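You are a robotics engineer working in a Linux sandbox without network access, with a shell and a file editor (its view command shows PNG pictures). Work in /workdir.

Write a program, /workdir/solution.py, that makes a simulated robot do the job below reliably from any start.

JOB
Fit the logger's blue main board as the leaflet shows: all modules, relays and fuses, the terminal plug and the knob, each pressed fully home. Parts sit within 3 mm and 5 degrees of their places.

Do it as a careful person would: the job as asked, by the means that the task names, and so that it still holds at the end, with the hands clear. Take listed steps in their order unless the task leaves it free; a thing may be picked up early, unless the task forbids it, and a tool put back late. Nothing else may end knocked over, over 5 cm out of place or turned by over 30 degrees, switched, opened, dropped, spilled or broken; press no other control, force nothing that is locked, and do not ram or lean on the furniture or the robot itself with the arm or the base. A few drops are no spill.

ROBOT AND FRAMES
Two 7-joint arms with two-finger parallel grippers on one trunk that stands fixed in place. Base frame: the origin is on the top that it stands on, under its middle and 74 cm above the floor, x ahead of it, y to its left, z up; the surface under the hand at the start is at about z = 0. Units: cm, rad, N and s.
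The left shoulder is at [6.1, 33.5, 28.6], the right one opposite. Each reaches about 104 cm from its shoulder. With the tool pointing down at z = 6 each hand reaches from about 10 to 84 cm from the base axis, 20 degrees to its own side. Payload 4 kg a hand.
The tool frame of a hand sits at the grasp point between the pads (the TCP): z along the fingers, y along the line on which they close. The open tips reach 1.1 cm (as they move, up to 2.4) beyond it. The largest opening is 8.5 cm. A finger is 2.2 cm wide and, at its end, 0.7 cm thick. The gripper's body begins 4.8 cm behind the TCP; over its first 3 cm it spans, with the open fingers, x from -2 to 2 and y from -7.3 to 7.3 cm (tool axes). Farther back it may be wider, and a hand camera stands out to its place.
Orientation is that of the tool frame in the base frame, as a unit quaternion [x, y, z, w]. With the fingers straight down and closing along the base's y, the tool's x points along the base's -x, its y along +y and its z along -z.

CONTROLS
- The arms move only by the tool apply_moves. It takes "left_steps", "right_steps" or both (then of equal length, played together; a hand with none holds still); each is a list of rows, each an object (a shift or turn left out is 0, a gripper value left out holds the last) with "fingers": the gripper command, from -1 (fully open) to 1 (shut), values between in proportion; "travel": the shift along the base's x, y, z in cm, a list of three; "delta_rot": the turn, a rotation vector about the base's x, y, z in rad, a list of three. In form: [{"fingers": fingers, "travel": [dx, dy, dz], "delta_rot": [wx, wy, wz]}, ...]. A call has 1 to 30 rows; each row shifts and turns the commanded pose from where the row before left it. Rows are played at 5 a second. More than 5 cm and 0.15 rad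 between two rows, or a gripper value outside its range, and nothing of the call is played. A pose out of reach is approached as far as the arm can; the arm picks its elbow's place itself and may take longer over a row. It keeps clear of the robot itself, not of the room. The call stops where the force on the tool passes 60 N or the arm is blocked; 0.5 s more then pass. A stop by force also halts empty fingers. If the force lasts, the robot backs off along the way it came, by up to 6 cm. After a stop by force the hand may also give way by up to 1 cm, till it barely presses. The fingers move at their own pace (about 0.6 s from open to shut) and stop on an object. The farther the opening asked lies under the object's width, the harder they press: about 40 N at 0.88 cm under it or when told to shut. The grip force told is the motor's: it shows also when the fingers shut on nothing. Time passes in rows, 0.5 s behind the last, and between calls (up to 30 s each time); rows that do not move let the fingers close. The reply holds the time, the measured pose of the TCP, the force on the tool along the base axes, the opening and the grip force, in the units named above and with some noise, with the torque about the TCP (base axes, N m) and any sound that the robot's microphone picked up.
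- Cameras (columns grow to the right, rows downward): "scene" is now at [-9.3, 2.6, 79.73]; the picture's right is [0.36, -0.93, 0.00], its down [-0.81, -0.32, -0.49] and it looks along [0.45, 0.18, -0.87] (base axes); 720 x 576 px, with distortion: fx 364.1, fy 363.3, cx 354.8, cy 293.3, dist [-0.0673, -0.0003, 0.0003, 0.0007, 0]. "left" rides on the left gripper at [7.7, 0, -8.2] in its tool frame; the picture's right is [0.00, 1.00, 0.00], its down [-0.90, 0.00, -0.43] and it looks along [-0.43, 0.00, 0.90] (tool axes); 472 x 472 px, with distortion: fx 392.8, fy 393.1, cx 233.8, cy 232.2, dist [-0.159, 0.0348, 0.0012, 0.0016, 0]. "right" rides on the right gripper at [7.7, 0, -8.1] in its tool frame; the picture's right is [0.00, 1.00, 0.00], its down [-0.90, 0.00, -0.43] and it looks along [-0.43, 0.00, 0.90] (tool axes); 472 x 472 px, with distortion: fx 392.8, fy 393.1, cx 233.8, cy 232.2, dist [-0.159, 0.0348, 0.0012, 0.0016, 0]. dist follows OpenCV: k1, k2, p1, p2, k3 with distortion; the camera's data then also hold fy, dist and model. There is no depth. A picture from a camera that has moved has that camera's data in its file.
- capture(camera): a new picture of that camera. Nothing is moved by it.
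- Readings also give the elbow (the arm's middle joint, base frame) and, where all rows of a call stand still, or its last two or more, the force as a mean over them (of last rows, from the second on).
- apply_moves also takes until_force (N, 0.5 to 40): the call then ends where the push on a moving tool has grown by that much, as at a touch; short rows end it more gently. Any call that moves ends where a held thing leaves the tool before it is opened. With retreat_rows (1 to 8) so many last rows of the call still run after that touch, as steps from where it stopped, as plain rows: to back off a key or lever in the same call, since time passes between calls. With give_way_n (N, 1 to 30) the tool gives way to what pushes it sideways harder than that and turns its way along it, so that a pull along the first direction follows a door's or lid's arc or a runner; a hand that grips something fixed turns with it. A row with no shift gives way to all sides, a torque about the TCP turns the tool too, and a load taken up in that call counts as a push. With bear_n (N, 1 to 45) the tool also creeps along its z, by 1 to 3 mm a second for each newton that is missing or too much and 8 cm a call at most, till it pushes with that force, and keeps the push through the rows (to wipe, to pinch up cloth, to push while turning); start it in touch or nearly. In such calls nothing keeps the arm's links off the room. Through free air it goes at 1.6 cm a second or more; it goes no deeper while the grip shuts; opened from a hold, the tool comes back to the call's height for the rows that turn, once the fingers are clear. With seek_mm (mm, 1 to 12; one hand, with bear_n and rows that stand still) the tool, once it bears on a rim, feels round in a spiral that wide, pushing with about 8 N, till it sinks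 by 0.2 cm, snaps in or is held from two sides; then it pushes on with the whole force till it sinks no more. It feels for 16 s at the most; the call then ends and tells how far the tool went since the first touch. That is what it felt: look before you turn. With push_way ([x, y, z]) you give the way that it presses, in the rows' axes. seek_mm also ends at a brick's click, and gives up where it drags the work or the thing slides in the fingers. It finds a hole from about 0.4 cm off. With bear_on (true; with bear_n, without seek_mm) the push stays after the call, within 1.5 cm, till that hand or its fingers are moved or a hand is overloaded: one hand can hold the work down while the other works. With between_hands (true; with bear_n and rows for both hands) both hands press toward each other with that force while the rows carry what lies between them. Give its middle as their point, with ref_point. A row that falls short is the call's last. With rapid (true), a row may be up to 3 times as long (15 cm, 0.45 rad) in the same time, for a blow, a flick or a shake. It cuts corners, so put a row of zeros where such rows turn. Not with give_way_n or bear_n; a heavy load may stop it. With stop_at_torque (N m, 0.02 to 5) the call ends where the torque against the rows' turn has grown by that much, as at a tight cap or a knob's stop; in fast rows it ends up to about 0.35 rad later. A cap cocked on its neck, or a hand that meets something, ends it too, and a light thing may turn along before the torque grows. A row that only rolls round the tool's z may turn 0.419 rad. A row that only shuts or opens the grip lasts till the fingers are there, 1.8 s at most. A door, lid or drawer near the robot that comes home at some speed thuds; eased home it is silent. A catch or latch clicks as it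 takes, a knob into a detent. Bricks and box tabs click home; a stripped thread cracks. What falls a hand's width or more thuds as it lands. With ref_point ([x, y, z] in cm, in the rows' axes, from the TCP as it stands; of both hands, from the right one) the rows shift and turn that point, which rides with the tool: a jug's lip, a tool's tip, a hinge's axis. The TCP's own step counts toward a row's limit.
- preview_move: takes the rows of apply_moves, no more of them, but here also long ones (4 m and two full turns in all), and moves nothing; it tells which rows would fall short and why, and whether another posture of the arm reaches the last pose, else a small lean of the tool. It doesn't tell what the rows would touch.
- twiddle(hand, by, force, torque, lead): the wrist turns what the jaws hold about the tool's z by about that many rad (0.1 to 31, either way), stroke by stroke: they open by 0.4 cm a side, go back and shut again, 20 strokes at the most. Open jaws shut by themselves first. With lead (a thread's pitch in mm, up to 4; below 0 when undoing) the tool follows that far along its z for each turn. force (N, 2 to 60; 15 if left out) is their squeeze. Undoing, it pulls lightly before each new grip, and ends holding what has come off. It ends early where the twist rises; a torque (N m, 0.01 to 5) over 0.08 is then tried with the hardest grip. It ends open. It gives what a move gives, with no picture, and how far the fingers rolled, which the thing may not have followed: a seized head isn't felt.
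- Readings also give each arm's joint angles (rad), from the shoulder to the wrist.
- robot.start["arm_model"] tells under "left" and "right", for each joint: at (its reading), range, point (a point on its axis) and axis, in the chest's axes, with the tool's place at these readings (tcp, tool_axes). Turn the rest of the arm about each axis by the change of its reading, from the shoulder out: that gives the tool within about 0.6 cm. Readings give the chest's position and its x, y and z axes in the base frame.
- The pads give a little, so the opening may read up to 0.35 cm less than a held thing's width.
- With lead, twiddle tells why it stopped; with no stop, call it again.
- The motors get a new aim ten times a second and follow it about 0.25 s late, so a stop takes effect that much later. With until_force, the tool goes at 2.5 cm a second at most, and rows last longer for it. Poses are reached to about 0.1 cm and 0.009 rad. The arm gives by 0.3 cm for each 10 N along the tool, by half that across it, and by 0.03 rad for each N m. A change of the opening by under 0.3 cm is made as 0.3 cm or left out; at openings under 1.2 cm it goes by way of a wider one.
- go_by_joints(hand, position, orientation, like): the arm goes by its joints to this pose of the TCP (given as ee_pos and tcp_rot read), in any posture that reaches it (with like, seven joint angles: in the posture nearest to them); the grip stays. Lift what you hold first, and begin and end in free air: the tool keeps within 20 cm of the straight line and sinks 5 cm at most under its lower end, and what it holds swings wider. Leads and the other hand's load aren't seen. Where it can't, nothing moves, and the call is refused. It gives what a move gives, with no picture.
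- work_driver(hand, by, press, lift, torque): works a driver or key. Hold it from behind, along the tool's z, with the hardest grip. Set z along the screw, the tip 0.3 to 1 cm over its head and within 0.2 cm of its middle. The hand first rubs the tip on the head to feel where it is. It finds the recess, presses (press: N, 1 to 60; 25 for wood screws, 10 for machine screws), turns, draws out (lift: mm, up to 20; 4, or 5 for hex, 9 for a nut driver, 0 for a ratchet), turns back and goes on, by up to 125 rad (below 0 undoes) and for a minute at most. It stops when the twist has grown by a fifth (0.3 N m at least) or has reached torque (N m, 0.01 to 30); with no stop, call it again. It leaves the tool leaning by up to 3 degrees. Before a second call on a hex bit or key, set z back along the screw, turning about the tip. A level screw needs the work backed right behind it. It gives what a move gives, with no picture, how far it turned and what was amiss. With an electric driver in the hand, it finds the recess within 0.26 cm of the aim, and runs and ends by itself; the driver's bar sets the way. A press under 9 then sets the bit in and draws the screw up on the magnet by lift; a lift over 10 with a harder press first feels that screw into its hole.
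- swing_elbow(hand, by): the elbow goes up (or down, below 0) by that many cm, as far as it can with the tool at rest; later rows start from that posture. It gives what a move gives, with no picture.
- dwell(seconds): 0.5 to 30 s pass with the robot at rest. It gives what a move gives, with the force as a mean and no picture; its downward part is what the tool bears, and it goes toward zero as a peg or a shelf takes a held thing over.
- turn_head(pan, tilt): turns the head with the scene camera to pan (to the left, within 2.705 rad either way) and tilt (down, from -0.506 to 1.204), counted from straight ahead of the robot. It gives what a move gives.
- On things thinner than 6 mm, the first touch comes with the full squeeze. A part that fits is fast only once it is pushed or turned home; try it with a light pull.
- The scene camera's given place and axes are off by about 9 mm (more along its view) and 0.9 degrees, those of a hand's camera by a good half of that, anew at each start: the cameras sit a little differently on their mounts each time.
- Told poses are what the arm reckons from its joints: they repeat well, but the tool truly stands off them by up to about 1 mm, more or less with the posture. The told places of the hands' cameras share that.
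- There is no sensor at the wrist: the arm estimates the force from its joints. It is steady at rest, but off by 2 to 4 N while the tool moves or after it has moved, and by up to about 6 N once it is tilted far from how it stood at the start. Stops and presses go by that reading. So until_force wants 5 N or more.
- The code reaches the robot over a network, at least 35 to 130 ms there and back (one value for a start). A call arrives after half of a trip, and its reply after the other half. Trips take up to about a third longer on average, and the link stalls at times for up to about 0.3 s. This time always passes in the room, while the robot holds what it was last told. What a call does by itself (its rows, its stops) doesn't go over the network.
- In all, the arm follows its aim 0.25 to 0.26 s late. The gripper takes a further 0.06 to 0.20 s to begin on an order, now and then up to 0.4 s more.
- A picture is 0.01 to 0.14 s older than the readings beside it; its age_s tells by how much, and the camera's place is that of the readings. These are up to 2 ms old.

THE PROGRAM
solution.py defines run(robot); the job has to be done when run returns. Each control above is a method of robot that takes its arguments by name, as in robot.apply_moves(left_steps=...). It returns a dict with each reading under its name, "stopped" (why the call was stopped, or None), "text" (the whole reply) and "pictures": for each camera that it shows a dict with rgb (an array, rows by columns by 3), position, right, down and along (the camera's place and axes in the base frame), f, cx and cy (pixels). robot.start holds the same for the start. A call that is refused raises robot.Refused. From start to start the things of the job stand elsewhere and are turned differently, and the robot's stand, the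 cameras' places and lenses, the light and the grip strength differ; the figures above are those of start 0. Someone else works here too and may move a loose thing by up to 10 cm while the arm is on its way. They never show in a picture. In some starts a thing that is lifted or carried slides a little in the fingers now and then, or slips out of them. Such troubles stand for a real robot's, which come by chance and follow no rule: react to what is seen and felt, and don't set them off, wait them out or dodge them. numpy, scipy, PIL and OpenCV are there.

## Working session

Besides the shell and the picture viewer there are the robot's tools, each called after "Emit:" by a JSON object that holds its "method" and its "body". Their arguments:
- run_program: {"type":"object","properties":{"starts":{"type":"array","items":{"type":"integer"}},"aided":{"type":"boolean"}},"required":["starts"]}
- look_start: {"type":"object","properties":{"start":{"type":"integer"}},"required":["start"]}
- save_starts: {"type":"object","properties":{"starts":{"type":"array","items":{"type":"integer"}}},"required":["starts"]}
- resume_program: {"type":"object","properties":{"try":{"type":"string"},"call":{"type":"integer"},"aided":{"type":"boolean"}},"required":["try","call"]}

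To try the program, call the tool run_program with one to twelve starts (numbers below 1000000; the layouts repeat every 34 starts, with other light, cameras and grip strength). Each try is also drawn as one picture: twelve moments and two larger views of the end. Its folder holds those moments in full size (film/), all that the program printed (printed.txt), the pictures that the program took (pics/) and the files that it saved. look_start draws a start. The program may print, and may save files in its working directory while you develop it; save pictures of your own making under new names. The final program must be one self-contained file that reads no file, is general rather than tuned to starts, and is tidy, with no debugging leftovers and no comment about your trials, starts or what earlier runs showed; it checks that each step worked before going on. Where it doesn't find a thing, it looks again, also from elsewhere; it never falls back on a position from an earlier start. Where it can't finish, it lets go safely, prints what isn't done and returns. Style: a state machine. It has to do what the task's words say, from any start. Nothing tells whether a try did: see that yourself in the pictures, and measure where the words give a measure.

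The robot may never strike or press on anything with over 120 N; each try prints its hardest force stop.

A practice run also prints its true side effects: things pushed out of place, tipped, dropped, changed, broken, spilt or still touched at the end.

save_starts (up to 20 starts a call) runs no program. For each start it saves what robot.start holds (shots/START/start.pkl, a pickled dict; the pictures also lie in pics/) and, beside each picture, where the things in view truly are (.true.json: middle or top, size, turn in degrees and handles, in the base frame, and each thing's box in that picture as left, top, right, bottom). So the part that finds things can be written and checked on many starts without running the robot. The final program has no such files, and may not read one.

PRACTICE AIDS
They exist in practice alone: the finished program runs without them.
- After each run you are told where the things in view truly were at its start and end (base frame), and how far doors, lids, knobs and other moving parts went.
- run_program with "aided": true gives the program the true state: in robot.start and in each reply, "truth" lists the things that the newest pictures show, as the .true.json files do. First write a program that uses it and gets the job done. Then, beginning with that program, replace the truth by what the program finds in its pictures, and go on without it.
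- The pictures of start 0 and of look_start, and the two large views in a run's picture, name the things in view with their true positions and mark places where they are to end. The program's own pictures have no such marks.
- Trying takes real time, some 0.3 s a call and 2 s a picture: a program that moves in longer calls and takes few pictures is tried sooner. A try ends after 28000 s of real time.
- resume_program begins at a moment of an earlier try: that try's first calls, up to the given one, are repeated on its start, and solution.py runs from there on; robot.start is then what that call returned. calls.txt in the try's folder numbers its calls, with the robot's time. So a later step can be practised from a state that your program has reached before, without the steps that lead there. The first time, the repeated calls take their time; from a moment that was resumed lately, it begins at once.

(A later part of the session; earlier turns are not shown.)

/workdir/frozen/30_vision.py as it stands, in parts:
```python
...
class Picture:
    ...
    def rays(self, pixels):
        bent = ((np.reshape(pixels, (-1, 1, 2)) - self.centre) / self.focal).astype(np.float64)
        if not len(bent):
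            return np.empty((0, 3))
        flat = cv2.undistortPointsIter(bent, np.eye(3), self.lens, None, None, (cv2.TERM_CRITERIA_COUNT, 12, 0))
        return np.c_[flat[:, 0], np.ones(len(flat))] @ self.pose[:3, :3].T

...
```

```bash
cd /workdir && grep "^hover\|HEARD" runs/029_start11/log.txt | sed 's/array//g;s/np.float64//g' | cut -c1-200 | awk 'NR<=13 || NR>78'
```

```text
hover (([-0.05,  0.  ,  0.  ]), (-0.3875993338497563)) straight 0 0 [-0.05 -0.    0.  ] 0.07 [-0.8, 1.1, 9.8]
hover (([0.07, 0.01, 0.  ]), (-0.33715384366268064)) straight 0.07 0 [-0.02 -0.    0.  ] 0.25 [-1.0, 1.1, 8.2]
hover (([-0.08, -0.01,  0.  ]), (-0.3676994920321437)) straight -0.07 0 [-0.11 -0.02  0.  ] 0.01 [-1.6, -0.8, 12.5]
hover (([-0.07,  0.  ,  0.  ]), (-0.3476739475859689)) straight 0 0.07 [-0.04 -0.    0.  ] 0.10 [-1.1, -0.7, 9.9]
hover (([-0.02, -0.11,  0.  ]), (-0.39735027067193696)) straight 0 -0.07 [-0.06  0.02  0.  ] 0.05 [1.9, -0.5, 9.2]
hover (([ 0.16, -0.  ,  0.  ]), (-0.3568078313106884)) straight 0.15 0 [0.05 0.02 0.  ] 0.10 [-0.5, 1.0, 9.1]
hover (([-0.12, -0.01,  0.  ]), (-0.29784864391042487)) straight -0.15 0 [-0.15 -0.05  0.  ] -0.05 [-0.9, -2.2, 11.5]
hover (([-0.04,  0.11,  0.  ]), (-0.3276772321883288)) straight 0 0.15 [-0.07  0.05  0.  ] 0.03 [-3.3, -2.1, 12.2]
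hover (([-0.05, -0.15,  0.  ]), (-0.3674275843577648)) straight 0 -0.15 [-0.05 -0.2   0.  ] -0.07 [-1.0, -3.2, 12.8]
hover (([0.05, 0.11, 0.  ]), (-0.33808900828431754)) straight 0.1 0.1 [0.02 0.05 0.  ] 0.16 [-1.3, -0.6, 8.1]
hover (([-0.12,  0.06,  0.  ]), (-0.3287120459337538)) straight -0.1 0.1 [-0.14  0.03  0.  ] -0.01 [-2.2, -2.7, 10.7]
hover (([ 0.08, -0.05,  0.  ]), (-0.3278314117931955)) straight 0.1 -0.1 [ 0.02 -0.03  0.  ] 0.21 [1.5, 0.1, 8.1]
hover (([-0.09, -0.13,  0.  ]), (-0.41837975936932925)) straight -0.1 -0.1 [-0.13 -0.02  0.  ] -0.02 [0.9, -1.2, 12.3]
hover (([-0.  ,  0.06,  0.  ]), (-0.3760043376310642)) stopped in row 2 (right hand): it sank and bears again, or is held from two sides; the commanded pose is now the measured one seek 0 0 [0.02 0.01
hover (([0.04, 0.  , 0.  ]), (-0.3086999831124435)) HEARD snap
HEARD pop
hover (([-0.18, -0.04,  0.  ]), (-0.45962365930694093)) None seek -0.07 0 [0.01 0.02 0.  ] 0.35 [2.8, -1.6, 8.8]
hover (([0.01, 0.02, 0.  ]), (0.3582308361943116)) HEARD snap
HEARD pop
hover (([-0.09, -0.06,  0.  ]), (-0.30646296350570634)) HEARD snap
HEARD pop
hover (([ 0.04, -0.03,  0.  ]), (-0.35497316867880735)) HEARD snap
HEARD pop
hover (([-0.26, -0.06,  0.  ]), (-0.3673582886894178)) HEARD snap
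HEARD pop
hover (([-0.09,  0.09,  0.  ]), (-0.3061088330677746)) stopped in row 2 (right hand): it sank and bears again, or is held from two sides; the commanded pose is now the measured one seek 0 0.15 [0.02 0
hover (([-0.08, -0.16,  0.  ]), (-0.3494735115447478)) stopped in row 2 (right hand): it sank and bears again, or is held from two sides; the commanded pose is now the measured one seek 0 -0.15 [-0.03
hover (([0.06, 0.05, 0.  ]), (-0.36341681305968865)) HEARD snap
HEARD pop
hover (([-0.11, -0.01,  0.  ]), (-0.3939982166652587)) None seek -0.1 0.1 [0.01 0.04 0.  ] 0.49 [6.3, -3.4, 8.5]
HEARD snap
hover (([0.  , 0.05, 0.  ]), (0.7389937151047161)) None seek 0.1 -0.1 [0.   0.03 0.  ] 0.76 [4.2, -1.5, 9.5]
hover (([0.  , 0.02, 0.  ]), (0.75621185496345)) None seek -0.1 -0.1 [-0.01  0.01  0.  ] 0.77 [3.9, -6.2, 7.6]
```

```bash
cd /workdir; ls; wc -l src/*.py
```

```text
bak
dev
frozen
pics
runs
shots
solution.py
src
start0
viz
    22 src/00_head.py
   165 src/10_geometry.py
    94 src/15_model.py
   190 src/20_things.py
   195 src/30_vision.py
   324 src/35_search.py
   338 src/40_arm.py
    78 src/45_room.py
   288 src/50_world.py
   233 src/55_plan.py
   126 src/60_rig.py
   164 src/65_moves.py
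   505 src/70_job.py
  2722 total
```

```bash
cd /workdir; cat src/70_job.py
```

```text
# ---------------------------------------------------------------------------- the job

PATIENCE = 14       # setbacks allowed for each step
CLOSE, FAR = 17.0, 30.0     # how far a hand camera stays from what it measures, and from what it looks for
CLEAR_LEAD = 1.0    # the lead over its double that tells which way round a part lies
FEELING, SEATING, PRESSING = 7.0, 20.0, 34.0    # forces
SPOTS = [np.zeros(3), *(0.22 * level(k * np.pi / 3) for k in (0, 3, 1, 4, 2, 5))]     # round a socket's middle
ROUGH_BOARD = looseness(np.eye(4), (1.0, 1.0, 1.0), (0.03, 0.03, 0.1))
FLAT_BOARD = looseness(np.eye(4), (3.0, 3.0, 0.02), (0.0005, 0.0005, 0.2))
KNOWN_BOARD = looseness(np.eye(4), (0.02, 0.02, 0.02), (0.0005, 0.0005, 0.0005))


class Job:
    """The state machine: each state does one stage of the job, checks it and returns the next state."""

    def __init__(self, robot):
        self.rig, self.world = Rig(robot), World()
        self.mover = Mover(self.rig, self.world)
        self.pan = robot.start["head pan, tilt"][0]
        self.step = self.part = self.move = self.trouble = None
        self.setbacks = self.moves = self.fumbles = self.misses = 0
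        self.banned, self.duds, self.pressed, self.reviewed = set(), [], False, False

    def run(self):
        state = self.survey
        while state is not None:
            try:
                state = state()
            except Setback as setback:
                self.setbacks, self.trouble = self.setbacks + 1, setback
                state = self.after_setback(state)

    def after_setback(self, state):
        if isinstance(self.trouble, Dropped) and self.mover.hold:
            for reach, worth in ((5, 0.3), (12, 0.03), (22, 0.005)):
                self.world.hint(self.mover.held_place()[:3, 3], reach, worth)
            self.mover.hold = None
        if self.setbacks > PATIENCE:
            return self.finish
        return state if self.step is None else self.recover

    @property
    def kind(self):
        return KINDS[STEPS[self.step][0]]

    # -------------------------------------------------------------- getting to know the table

    def scan(self):
        """Head pictures to both sides and, last, of the middle."""
        pictures = []
        for side in (-0.8, 0.8, 0.0):
            self.rig.turn_head(self.pan + side)
            pictures.append(self.rig.picture("scene"))
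        return pictures

    def place_room(self, pictures):
        world = self.world
        world.table, world.leaflet = Table(pictures), None
        sighting = next(filter(None, map(world.place_board, pictures[::-1])), None)
        if sighting:
            world.place_leaflet(pictures[-1])
        world.walls = world.table.walls(world.leaflet)
        return sighting

    def survey(self):
        """Finds table, board and leaflet with the head camera and parks the arms."""
        sighting = self.place_room(self.scan())
        self.mover.choose_rests()
        self.mover.park(*HANDS, floor=UNSEEN_FLOOR)
        if not sighting:
            raise Setback("the main board is not to be seen")
        self.pan = heading(self.world.board[:3, 3] - HEAD[:3])
        if not self.place_room(self.scan()) or self.world.leaflet is None:
            raise Setback("the main board or the leaflet is not to be seen")
        return self.calibrate

    def calibrate_hand(self, hand):
        rig, world, tried, pictures, fits = self.rig, self.world, [], [], []

        def novelty(cameras):
            turns = [np.einsum("nij,ij->n", cameras[:, :3, :3], picture.pose[:3, :3]) for picture in tried]
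            return sum(4 * np.exp(trace - 3) for trace in turns)

        for _ in range(7):
            picture = self.mover.look(world.board[:3, 3] + 2.5 * EZ, 27, (0.55,) if pictures else (0, 0.3, 0.55),
                                      novelty, (hand,))
            tried.append(picture)
            view = Evidence(picture, world.seen(picture))
            sighting = search([view], BOARD_KIND, world.board[:3, 3] + DECK * EZ, ROUGH_BOARD, 0.7)
            if sighting.fit.support > 0.5:
                pictures.append(picture)
                fits.append(sighting.fit)
                rig.mounts[hand], world.board = calibrate(pictures, fits, flattened(sighting.place), FLAT_BOARD)
            if len(fits) == 4:
                break
        misses = [difference(picture.told @ rig.mounts[hand] @ inverse(picture.pose) @ fit.place, world.board,
                             world.board[:3, 3])[:3] for picture, fit in zip(pictures, fits)]
        if len(fits) < 4 or np.abs(misses).max() > 0.3:
            raise Setback(f"the {hand} camera's pictures of the board do not agree")

    def calibrate(self):
        """Works out from pictures of the board how each camera sits on its mount."""
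        rig, world = self.rig, self.world
        for hand in HANDS:
            self.calibrate_hand(hand)
        self.mover.park(*HANDS)
        pictures, board = self.scan(), world.board
        sighting = search([Evidence(pictures[-1], world.seen(pictures[-1]))], BOARD_KIND, board[:3, 3] + DECK * EZ,
                          ROUGH_BOARD)
        rig.mounts["scene"] = calibrate(pictures[-1:], [sighting.fit], board, KNOWN_BOARD)[0]
        for picture in pictures:
            picture.pose = picture.told @ rig.mounts["scene"]
        world.place_leaflet(pictures[-1], 0)
        world.table, world.leaflet_margin = Table(pictures), 1.5
        world.walls = world.table.walls(world.leaflet)
        world.note_spots(pictures)
        return self.take_stock

    def look_at(self, spot):
        """Notes what lies round a spot of the table; returns the picture, unless no hand gets there."""
        try:
            picture = self.mover.look(spot + EZ, FAR, (0, 0.35, 0.7), lambda cameras: 3 * (1 + cameras[:, 2, 2]))
        except Unreachable:
            self.world.tick_off(spot)
            return None
        self.world.observe(picture)
        self.world.tick_off(spot, picture)
        return picture

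    def take_stock(self):
        """Looks at all that stands out from the mat."""
        while self.world.missing() and (spot := self.world.best_spot(1.5)) is not None:
            self.look_at(spot)
        return self.next_step

    def review_room(self, picture):
        """Follows the board and the leaflet if they have been moved; tells whether the board shows in its old place."""
        world, before = self.world, self.world.board
        bare = picture.behind(*(thing.solid for thing in world.things()[1:]))
        fit = fit_pose([bare], BOARD, before, ON_TABLE, (3, 2, 2))
        shift = np.linalg.norm(difference(fit.place, before, before[:3, 3]) * (1, 1, 1, 0, 0, 10))
        unmoved = fit.support > 0.45 and fit.count > 40 and shift < 0.4
        if not unmoved:
            sighting = world.place_board(picture)
            if sighting and (sighting.fit.support < 0.45 or sighting.fit.count < max(300, fit.count)):
                world.board = before
        world.place_leaflet(picture)
        return unmoved

    def overlook(self):
        """Parks the arms and notes with the head camera what has changed."""
        self.mover.park(*HANDS)
        picture = self.rig.picture("scene")
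        self.review_room(picture)
        self.world.note_changes(picture)
        return self.find

    # -------------------------------------------------------------- one step of the leaflet

    def next_step(self):
        """Takes up the first step that isn't done."""
        self.step = next((step for step in range(len(STEPS)) if step not in self.world.fitted), None)
        self.setbacks = self.moves = self.fumbles = self.misses = 0
        self.banned, self.duds, self.world.changes = set(), [], []
        return self.final_check if self.step is None else self.overlook

    def look_round(self, least, anywhere):
        """Looks at one spot after another until it sees the part, or something that may be the part."""
        world, kind = self.world, self.kind
        while not world.of_kind(kind) and (spot := world.best_spot(least)) is not None:
            picture = self.look_at(spot)
            if picture is not None and not world.of_kind(kind):
                points = [point for point in world.suspects(picture, kind, anywhere)
                          if all(np.linalg.norm(point - dud) > 2.5 for dud in self.duds)]
                world.loose += [Thing(kind, kind.model.placed(np.eye(3), point), "unclear") for point in points[:1]]

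    def find(self):
        """Searches the likely spots, then what the head camera shows anew, then the rest of the table."""
        world = self.world
        for least, anywhere in ((0.6, False), (0.6, True), (0.15, True)):
            self.look_round(least, anywhere)
            if world.of_kind(self.kind):
                self.part = min(world.of_kind(self.kind), key=lambda part: (not part.checked, part.where != "table"))
                return self.inspect
            self.mover.park(*HANDS)
            world.note_spots(self.scan())
            world.hint(world.board[:3, 3], 10, 0.01)
            for thing in world.loose:
                world.hint(thing.middle, 3, 0.03)
        self.duds = []
        raise Setback("it is nowhere to be seen")

    def inspect(self):
        """Measures the part in close pictures until it is clear how it lies and which way round."""
        world, part, pictures = self.world, self.part, []

        def rate(cameras):
            cost = sameness(pictures, part.middle)(cameras)
            if part.kind.double is None or part.lead > CLEAR_LEAD:
                return cost
            telling = np.repeat([telling_apart(part.kind, part.place, eye) for eye in cameras[::8, :3, 3]], 8)
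            return cost + 3 * (1 - telling / telling.max())

        def look(*arguments):
            pictures.append(self.mover.look(part.middle, *arguments, without=part))
            if world.on_board(part.middle):
                world.register(pictures[-1])

        look(CLOSE + 3, (0, 0.3, 0.6), lambda cameras: 3 + 3 * cameras[:, 2, 2])
        world.observe(pictures[0], None if part.where == "table" else part)
        if part not in world.loose:
            raise Setback("it is no longer where it was")
        for _ in range(3):
            look(CLOSE, (0.5, 0.8, 1.1), rate)
            sighting, lead = world.measure(part, pictures)
            if sighting.score < LIKELY or lead > CLEAR_LEAD:
                break
        if sighting.score < LIKELY:
            self.duds.append(part.middle)
            world.forget(part)
            world.hint(part.middle, 11, 0.02)
            world.observe(pictures[-1])
            raise Setback("it can't be made out")
        part.place, part.lead = sighting.place, min(lead, 2 * CLEAR_LEAD)
        world.settle(part, self.step, pictures)
        return self.press if part.where == "board" else self.plan

    def plan(self):
        """Chooses the next move of the part."""
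        world, part = self.world, self.part
        self.review_room(self.rig.picture("scene"))
        self.move, self.moves, start = None, self.moves + 1, Station(part.place, part.where)
        if self.moves > 2 * PATIENCE:
            raise Setback("it does not come to lie so that it can be fitted")
        if self.fumbles % 3 < 2:
            self.move = self.mover.planner(part.kind, part, banned=self.banned).plan(start, world.goals(self.step))
        if self.move is None:
            rough = list(rough_clasps(part.kind.model, part.place))
            self.move = self.mover.planner(part.kind, part, rough=rough).tumble(start)
        self.fumbles += 1
        if self.move is None:
            self.banned = set()
            raise Setback("there is no way to take it")
        return self.approach

    def standoff(self, station, grip):
        """The tool pose from which the hand has a free way to the part at a station."""
        tool = self.mover.planner(self.kind, self.part).passage(self.move.hand, station, grip, self.move.width, SLACK)
        if tool is None:
            raise Setback("there is no room for the fingers")
        return tool

    def approach(self):
        """Checks from above that the part is still there, and brings the open fingers down round it."""
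        rig, world, part, move, hand = self.rig, self.world, self.part, self.move, self.move.hand
        rig.open(hand, move.width + GAPE)
        self.mover.travel(hand, move.postures[0])
        picture = rig.picture(hand)
        self.banned.add(move.key)
        if not world.confirm(part, picture):
            raise Setback("it doesn't show where it was measured")
        world.observe(picture, part)
        rig.glide(hand, self.standoff(Station(part.place, part.where), move.grip))
        if rig.sink(hand, part.place @ move.grip, 10) > 0.3:
            raise Setback("the fingers met something on their way to the part")
        return self.pick

    def pick(self):
        """Grips the part, notes how it looks in the fingers and lifts it."""
        rig, world, part, move, hand = self.rig, self.world, self.part, self.move, self.move.hand
        rig.open(hand, 0)
        tool = rig.tool(hand)
        expected = tool @ pinched(inverse(tool) @ part.place, move.grip)
        fit, model = fit_gripped(world.masked(rig.picture(hand), part), self.kind.model, tool, expected)
        as_planned = -0.4 < rig.width(hand) - move.width < 0.25 and fit.support > 0.35
        if not (as_planned or move.rough and rig.width(hand) > 0.15):
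            rig.open(hand, move.width + GAPE)
            raise Setback("the fingers did not close on the part as planned")
        self.mover.hold = Hold(hand, part, rig.width(hand), inverse(tool) @ fit.place, model)
        world.forget(part)
        if rig.rise(hand, STANDOFF):
            raise Setback("the part would not lift")
        self.banned.discard(move.key)
        self.fumbles = 0
        return self.carry

    def measure_hold(self):
        """Follows the part in the fingers; returns the hand's picture and whether the part shows in it."""
        hold = self.mover.hold
        self.mover.check_hold()
        picture, tool = self.rig.picture(hold.hand), self.rig.tool(hold.hand)
        fit = fit_held(self.world.masked(picture), hold.model, tool, tool @ hold.offset)
        if fit.support > 0.4:
            hold.offset = inverse(tool) @ fit.place
        return picture, fit.support > 0.4

    def without_part(self, picture, margin):
        return picture.behind(self.kind.model.solid.grown(margin).moved(self.mover.held_place()))

    def carry(self):
        """Takes the part to above its next station."""
        self.mover.travel(self.move.hand, self.move.postures[1])
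        return self.watch if self.move.end.where == "board" else self.set_down

    def watch(self):
        """Brings the free hand's camera to the side of the socket, if there is room for it."""
        with suppress(Unreachable):
            self.mover.watch(self.move.end.place)
        return self.line_up

    def let_go(self, station):
        """Opens the fingers and draws the hand back; the part is then at the station."""
        rig, mover, hand = self.rig, self.mover, self.move.hand
        place, grip = mover.held_place(), inverse(mover.hold.offset)
        clear = mover.planner(self.kind).passage(hand, Station(place, station.where), grip, self.move.width, SLACK)
        self.part = Thing(self.kind, station.place, station.where, True, mover.hold.part.lead)
        self.world.loose.append(self.part)
        mover.hold, self.pressed = None, False
        rig.open(hand, self.move.width + GAPE)
        rig.glide(hand, raised(rig.aims[hand], STANDOFF) if clear is None else clear, 1.0)

    def set_down(self):
        """Lowers the part till it touches the table."""
        rig, mover, world, move, hand = self.rig, self.mover, self.world, self.move, self.move.hand
        world.observe(self.without_part(self.measure_hold()[0], 0.6))
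        grip, hover = inverse(mover.hold.offset), Station(raised(move.end.place, 0.3))
        self.standoff(hover, grip)
        if rig.sink(hand, hover.place @ grip, 8) < 0.15:
            rig.rise(hand, -0.8, 0.06, until_force=5)
        rig.ease_off(hand)
        if mover.shape(hand, 0).moved(rig.tool(hand)).bottom() > 0.9:
            world.note_obstacle(mover.held_place()[:3, 3])
            raise Setback("something is under the part")
        self.let_go(move.end)
        return self.inspect

    def sight_socket(self):
        """Measures the held part and its socket in the same pictures; tells whether the board shows in them."""
        rig, world, end, hold = self.rig, self.world, self.move.end, self.mover.hold
        own, held = self.measure_hold()
        boards = [world.sight_board(self.without_part(own, 0.1))]
        if boards[0] is not None:
            end.place = boards[0] @ end.socket
        if not self.mover.is_parked(OTHER[hold.hand]):
            side, tool = rig.picture(OTHER[hold.hand]), rig.tool(hold.hand)
            boards.append(world.sight_board(self.without_part(side, 0.5)))
            if boards[1] is not None:
                side.pose = end.place @ inverse(boards[1] @ end.socket) @ side.pose
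                fit = fit_watched([world.masked(own), world.masked(side)], self.kind.model, hold.model, tool,
                                  tool @ hold.offset)
                if fit.support > 0.55:
                    held, hold.offset = True, inverse(tool) @ fit.place
        if not held:
            raise Setback("the part is not in the fingers as it should be")
        self.standoff(end, inverse(hold.offset))
        return any(board is not None for board in boards)

    def steer(self, depth, aside=(0, 0, 0), step=0.8, **options):
        """Sends the held part to a depth below the rim of its socket."""
        place = raised(self.move.end.place @ pose(place=aside), self.kind.lead - depth)
        return self.rig.glide(self.move.hand, place @ inverse(self.mover.hold.offset), step, **options)

    def in_socket(self):
        """Where the held part is: across its socket, and below the rim."""
        x, y, z = (inverse(self.move.end.place) @ self.mover.held_place())[:3, 3]
        return np.array([x, y, 0.0]), self.kind.lead - z

    def line_up(self):
        """Brings the part over its socket and measures both again from there."""
        if self.in_socket()[1] > -2:
            self.rig.rise(self.move.hand, self.in_socket()[1] + 1.2)
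        if not self.sight_socket() and not self.review_room(self.rig.picture("scene")):
            raise Setback("the board doesn't show where it was")
        if self.steer(-0.8, until_force=10):
            raise Setback("something is in the way over the socket")
        self.sight_socket()
        self.steer(-0.35, until_force=FEELING)
        self.rig.snapped = False
        return self.insert

    def push(self, aside):
        """Pushes the held part down at a spot of its socket; tells whether it has gone in."""
        rig, lead = self.rig, self.kind.lead
        for force in (SEATING, 1.4 * SEATING):
            self.steer(lead + force * GIVE, aside, 0.1, until_force=force)
            if rig.snapped:
                return True
            if self.in_socket()[1] > 0.3 * lead:
                self.sight_socket()
            aside, depth = self.in_socket()
            if depth > lead + 0.3:
                raise Setback("the part has passed by its socket")
            if depth < 0.3 * lead or np.linalg.norm(aside) > 0.35:
                return False
        return True

    def insert(self):
        """Pushes the part into its socket; after a miss it lines up anew and also tries the spots round the middle."""
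        end, again = self.move.end, self.misses % 2
        for index, aside in enumerate(SPOTS if again else SPOTS[:1]):
            if index:
                self.rig.rise(self.move.hand, self.in_socket()[1] + 0.3)
                self.steer(-0.3, aside)
            if self.push(aside):
                self.rig.ease_off(self.move.hand)
                self.let_go(end)
                return self.verify
        self.misses += 1
        if not again:
            return self.line_up
        self.banned.add(self.move.key)
        self.mover.hold.part.lead = -CLEAR_LEAD * (self.misses % 4 == 0)
        raise Setback("the part does not go into its socket")

    def press(self):
        """Pushes the part home from above with the shut fingers."""
        rig, model = self.rig, self.kind.model
        top = self.world.seat(self.step) @ pose(place=(self.kind.clasps[0].frame[0, 3], 0, model.high[2]))
        tools = [(3 * abs(lean) + (quarter % 2 == 0), top @ pose(turn(EZ * quarter * np.pi / 2) @ turn(EY * lean)
                                                                @ FINGERS_DOWN) @ pose(place=-EZ * tip_reach(0)))
                 for quarter in range(4) for lean in (0, -0.3, 0.3)]
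        hand = self.mover.reach([(cost, hand, raised(tool, 4)) for cost, tool in tools for hand in HANDS],
                                0, self.part, 0.1, 3.6)
        rig.snapped, self.pressed = False, True
        rig.rise(hand, -3.0, until_force=10)
        rig.rise(hand, -1.3 - PRESSING * GIVE, 0.1, until_force=PRESSING)
        rig.rise(hand, 5.0)
        return self.verify

    def verify(self):
        """Measures how the part sits on the board; it is home once it is down and has snapped or been pressed."""
        world, pictures, middle = self.world, [], carry(self.world.seat(self.step), self.kind.model.middle)
        while len(pictures) < 2:
            picture = self.mover.look(middle, CLOSE, (0.75, 0.95), sameness(pictures, middle), without=self.part)
            pictures.append(picture)
            if not world.register(picture):
                continue
            height = world.height_over_seat(self.step, picture, self.part)
            if height is not None and height < 0.2 and (self.rig.snapped or self.pressed):
                world.forget(self.part)
                world.fitted.add(self.step)
                return self.next_step
            if height is not None and height < self.kind.lead - 0.25 and not self.pressed:
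                return self.press
        raise Setback("the part is not home")

    # -------------------------------------------------------------- setbacks and the end

    def back_off(self):
        """Raises each hand that is low over the table."""
        for hand in HANDS:
            tool = self.rig.tool(hand)
            height = self.mover.shape(hand, 0).moved(tool).bottom()
            if height < 7:
                self.rig.glide(hand, raised(tool, 7.5 - height), 1.0)

    def recover(self):
        """Gets clear, lays down a part that is still held and starts the step anew."""
        mover, hold = self.mover, self.mover.hold
        self.back_off()
        if hold is None:
            return self.overlook
        self.review_room(self.rig.picture("scene"))
        mover.check_hold()
        self.move = mover.planner(self.kind).set_aside(hold.hand, mover.held_place(), inverse(hold.offset), hold.width)
        if self.move is None:
            raise Setback("there is no place to lay the part down")
        return self.carry

    def final_check(self):
        """Looks over the whole board from two sides and presses again what doesn't show as home."""
        world, pictures = self.world, []
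        doubtful, middle = set(world.fitted), world.board[:3, 3] + 3 * EZ
        while doubtful and len(pictures) < 4 and not self.reviewed:
            picture = self.mover.look(middle, 22, (0.55, 0.75), sameness(pictures, middle))
            pictures.append(picture)
            world.register(picture)
            heights = {step: world.height_over_seat(step, picture) for step in doubtful}
            doubtful = {step for step, height in heights.items() if height is None or height > 0.22}
        if self.reviewed or not doubtful:
            return self.finish
        self.reviewed = True
        world.fitted -= doubtful
        world.loose += [Thing(KINDS[STEPS[step][0]], world.seat(step), "board", True, CLEAR_LEAD) for step in doubtful]
        return self.next_step

    def finish(self):
        """Lets go, takes the hands away and tells what is left undone."""
        rig, mover = self.rig, self.mover
        try:
            if mover.hold:
                hand = mover.hold.hand
                rig.sink(hand, raised(rig.tool(hand), -mover.shape(hand, 0).moved(rig.tool(hand)).bottom()), FEELING)
                mover.hold = None
                rig.open(hand, min(rig.width(hand) + GAPE, FULL_OPENING))
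            self.back_off()
            mover.park(*HANDS)
        except Setback as setback:
            print(f"The arms could not be parked: {setback}.")
        undone = [name for step, (name, _, _) in enumerate(STEPS) if step not in self.world.fitted]
        print(f"Not fitted: {', '.join(undone)} ({self.trouble})." if undone else "All parts are fitted.")


def run(robot):
    Job(robot).run()
```

```bash
cd /workdir; cat src/60_rig.py; cat dev/exp2.py
```

```text
# ---------------------------------------------------------------------------- the robot

GIVE = 0.05         # how far the arm gives for each newton


class Setback(Exception):
    """A move or a check did not come out as it should."""


class Dropped(Setback):
    """The part has left the fingers."""


class Unreachable(Setback):
    """No arm can get there."""


class Rig:
    """The robot's controls, with its latest readings, the commanded tool poses (aims) and the cameras' mounts."""

    def __init__(self, robot):
        self.robot, self.reply, self.snapped = robot, robot.start, False
        chest = np.array(robot.start["chest position"])
        self.chains = {hand: Chain(robot.start["arm_model"][hand], chest) for hand in HANDS}
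        self.mounts = {camera: np.eye(4) for camera in (*HANDS, "scene")}
        self.gains = dict.fromkeys(self.mounts)
        self.aims = {hand: self.tool(hand) for hand in HANDS}
        self.cameras = {hand: inverse(self.tool(hand)) @ Picture(robot.start["pictures"][hand]).told for hand in HANDS}

    def call(self, control, **arguments):
        try:
            self.reply = getattr(self.robot, control)(**arguments)
        except self.robot.Refused as refusal:
            raise Unreachable(f"{control} was refused: {refusal}") from None
        self.snapped |= "snap" in str(self.reply.get("heard"))
        stopped = self.reply["stopped"]
        if stopped:
            self.aims = {hand: self.tool(hand) for hand in HANDS}
            if "left the tool" in stopped:
                raise Dropped("it has slipped out of the fingers")
        return stopped

    def posture(self, hand):
        return np.array(self.reply[hand + "_joint angles"])

    def tool(self, hand):
        return pose(Rotation.from_quat(self.reply[hand + "_tcp_rot"]).as_matrix(), self.reply[hand + "_ee_pos"])

    def width(self, hand):
        return float(np.clip(self.reply[hand + "_width"], 0, FULL_OPENING))

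    def stands_as(self, hand, q):
        """Whether the joints of an arm are where a posture puts them."""
        actual, planned = self.chains[hand].forward([self.posture(hand), q])[0]
        return np.linalg.norm(actual - planned, axis=1).max() < 4 and np.abs(self.posture(hand) - q)[3:].max() < 0.3

    def picture(self, camera):
        hands = [hand_boxes(self.width(hand), 0.15)[:8] if hand == camera else hand_boxes(self.width(hand), 1.0, 0.2)
                 for hand in HANDS]
        blind = Boxes.join([MAST.grown(0.3), *(boxes.moved(self.tool(hand)) for hand, boxes in zip(HANDS, hands))])
        limbs = np.vstack([arm_balls(self.chains[hand], self.posture(hand))[:-2] for hand in HANDS]) + (0, 0, 0, 0.4)
        data = self.robot.capture(camera=camera)["pictures"][camera]
        picture = Picture(data, self.mounts[camera], self.gains[camera], blind, limbs)
        self.gains[camera] = picture.gain
        return picture

    def turn_head(self, pan):
        self.call("turn_head", pan=float(pan), tilt=1.1)

    def rows(self, hand, rows, **options):
        return self.call("apply_moves", **{hand + "_steps": rows}, **options)

    def open(self, hand, width):
        """Sets the fingers; a width of 0 shuts them with full force."""
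        if width == 0 or abs(width - self.width(hand)) > 0.25:
            self.rows(hand, [{"fingers": float(np.clip(1 - 2 * width / FULL_OPENING, -1, 1))}])

    def glide(self, hand, target, step=1.5, **options):
        """Moves the tool straight to a pose; tells why it stopped, if it did."""
        start = self.aims[hand]
        way = difference(target, start, start[:3, 3])
        shift, swing = way[:3], way[3:]
        count = int(np.clip(np.ceil(max(np.linalg.norm(shift) / step, np.linalg.norm(swing) / 0.08)), 1, 30))
        stopped = self.rows(hand, [{"travel": (shift / count).tolist(), "delta_rot": (swing / count).tolist()}] * count,
                            **options)
        if not stopped:
            self.aims[hand] = target
        elif "row's line" in stopped:
            done = (self.tool(hand) - start)[:3, 3] @ shift / max(shift @ shift, 1e-6)
            self.aims[hand] = nudge(np.r_[shift * done, swing * np.clip(done, 0, 1)], start[:3, 3]) @ start
        return stopped

    def rise(self, hand, height, step=1.5, **options):
        return self.glide(hand, raised(self.aims[hand], height), step, **options)

    def sink(self, hand, target, force):
        """Glides down to a pose in two legs, the last one slow, unless it meets something; tells how far it is off."""
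        way = self.aims[hand][:3, 3] - target[:3, 3]
        near = pose(place=way * min(1, 1.5 / np.linalg.norm(way))) @ target
        if not self.glide(hand, near, 0.5, until_force=force):
            self.glide(hand, target, 0.3, until_force=force)
        return np.linalg.norm((self.tool(hand) - target)[:3, 3])

    def ease_off(self, hand):
        """Takes the load off a tool that presses down."""
        lag = (self.tool(hand) - self.aims[hand])[2, 3]
        if lag > 0.08:
            self.rise(hand, lag)

    def take_posture(self, hand, q, splits=2):
        """Goes to a posture by the joints; a leg that is refused is split, and its pieces at last are made by rows."""
        tool, stopped = self.chains[hand].tool_pose(q), None
        try:
            stopped = self.call("go_by_joints", hand=hand, position=tool[:3, 3].tolist(), like=q.tolist(),
                                orientation=Rotation.from_matrix(tool[:3, :3]).as_quat().tolist())
        except Unreachable:
            if splits:
                for goal in ((self.posture(hand) + q) / 2, q):
                    self.take_posture(hand, goal, splits - 1)
            else:
                stopped = self.glide(hand, tool)
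        if stopped:
            raise Setback(stopped)
        self.aims[hand] = tool
        if not self.stands_as(hand, q):
            raise Unreachable("the arm took another posture than planned")
"""entry experiments: how deep does the part get with several ways of going down (never down to the snap)"""
from devrun import *
import devrun
def path(job,points,**k):
    """points: (x,y,depth) in the socket's frame"""
    rig,h=job.rig,job.move.hand;rows=[];aim=rig.aims[h]
    for x,y,d in points:
        T=raised(job.move.end.place@pose(place=(x,y,0)),job.kind.lead-d)@inverse(job.mover.hold.offset)
        d=(T-aim)[:3,3].round(2);rows.append({'travel':d.tolist()});aim=pose(place=d)@aim
    s=rig.robot.r.apply_moves(**{h+'_steps':rows},**k);rig.reply=s;rig.aims[h]=aim if not s['stopped'] else rig.tool(h)
    if s.get('heard'): print('HEARD',s['heard'])
    return s['stopped']
def straight(job,x,y,D): path(job,[(x,y,d) for d in np.linspace(-.25,D,8)])
def helix(r,n=8,N=24):
    def f(job,x,y,D):
        path(job,[(x+r*np.cos(2*np.pi*k/n),y+r*np.sin(2*np.pi*k/n),d) for k,d in enumerate(np.linspace(-.1,D,N))]+[(x,y,D)])
    return f
def circle(r,n=8):
    def f(job,x,y,D):
        straight(job,x,y,D)
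        if job.in_socket()[1]<.24: path(job,[(x+r*np.cos(2*np.pi*k/n),y+r*np.sin(2*np.pi*k/n),D) for k in range(n+2)]+[(x,y,D)])
    return f
def seek(job,x,y,D):
    path(job,[(x,y,-.1)]);path(job,[(x,y,-.1)]*2,bear_n=9,seek_mm=2,push_way=[0,0,-1]);print(job.rig.reply['stopped'],end=' ')
def cross(r):
    def f(job,x,y,D):
        straight(job,x,y,D)
        for k in (0,2,1,3):
            if job.in_socket()[1]>.24: break
            a=k*np.pi/2;path(job,[(x+r*np.cos(a)/2,y+r*np.sin(a)/2,D),(x+r*np.cos(a),y+r*np.sin(a),D)])
    return f
def go(robot,folder,call,strategies,offsets,D=.52):
    job,_=attach(robot,folder,call,'insert');rig=job.rig
    so=sys.stdout;sys.stdout=open('log.txt','w')
    job.line_up()
    for name,f in strategies.items():
        out=[]
        for x,y in offsets:
            path(job,[(x,y,-.35)]*2);print('hover',job.in_socket(),end=' ');f(job,x,y,D);a,d=job.in_socket();F=rig.reply[job.move.hand+'_contact_force']
            out.append('%.2f'%d);print(name,x,y,a,'%.2f'%d,F)
            path(job,[(a[0],a[1],d-.1),(a[0],a[1],-.35)])
        o=job.mover.hold.offset.copy();job.line_up();print(name,' '.join(out),'slid',difference(job.mover.hold.offset,o,o[:3,3])*(1,1,1,57,57,57),file=so)
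OFF=[(0,0),(.07,0),(-.07,0),(0,.07),(0,-.07),(.15,0),(-.15,0),(0,.15),(0,-.15),(.1,.1),(-.1,.1),(.1,-.1),(-.1,-.1)]
```

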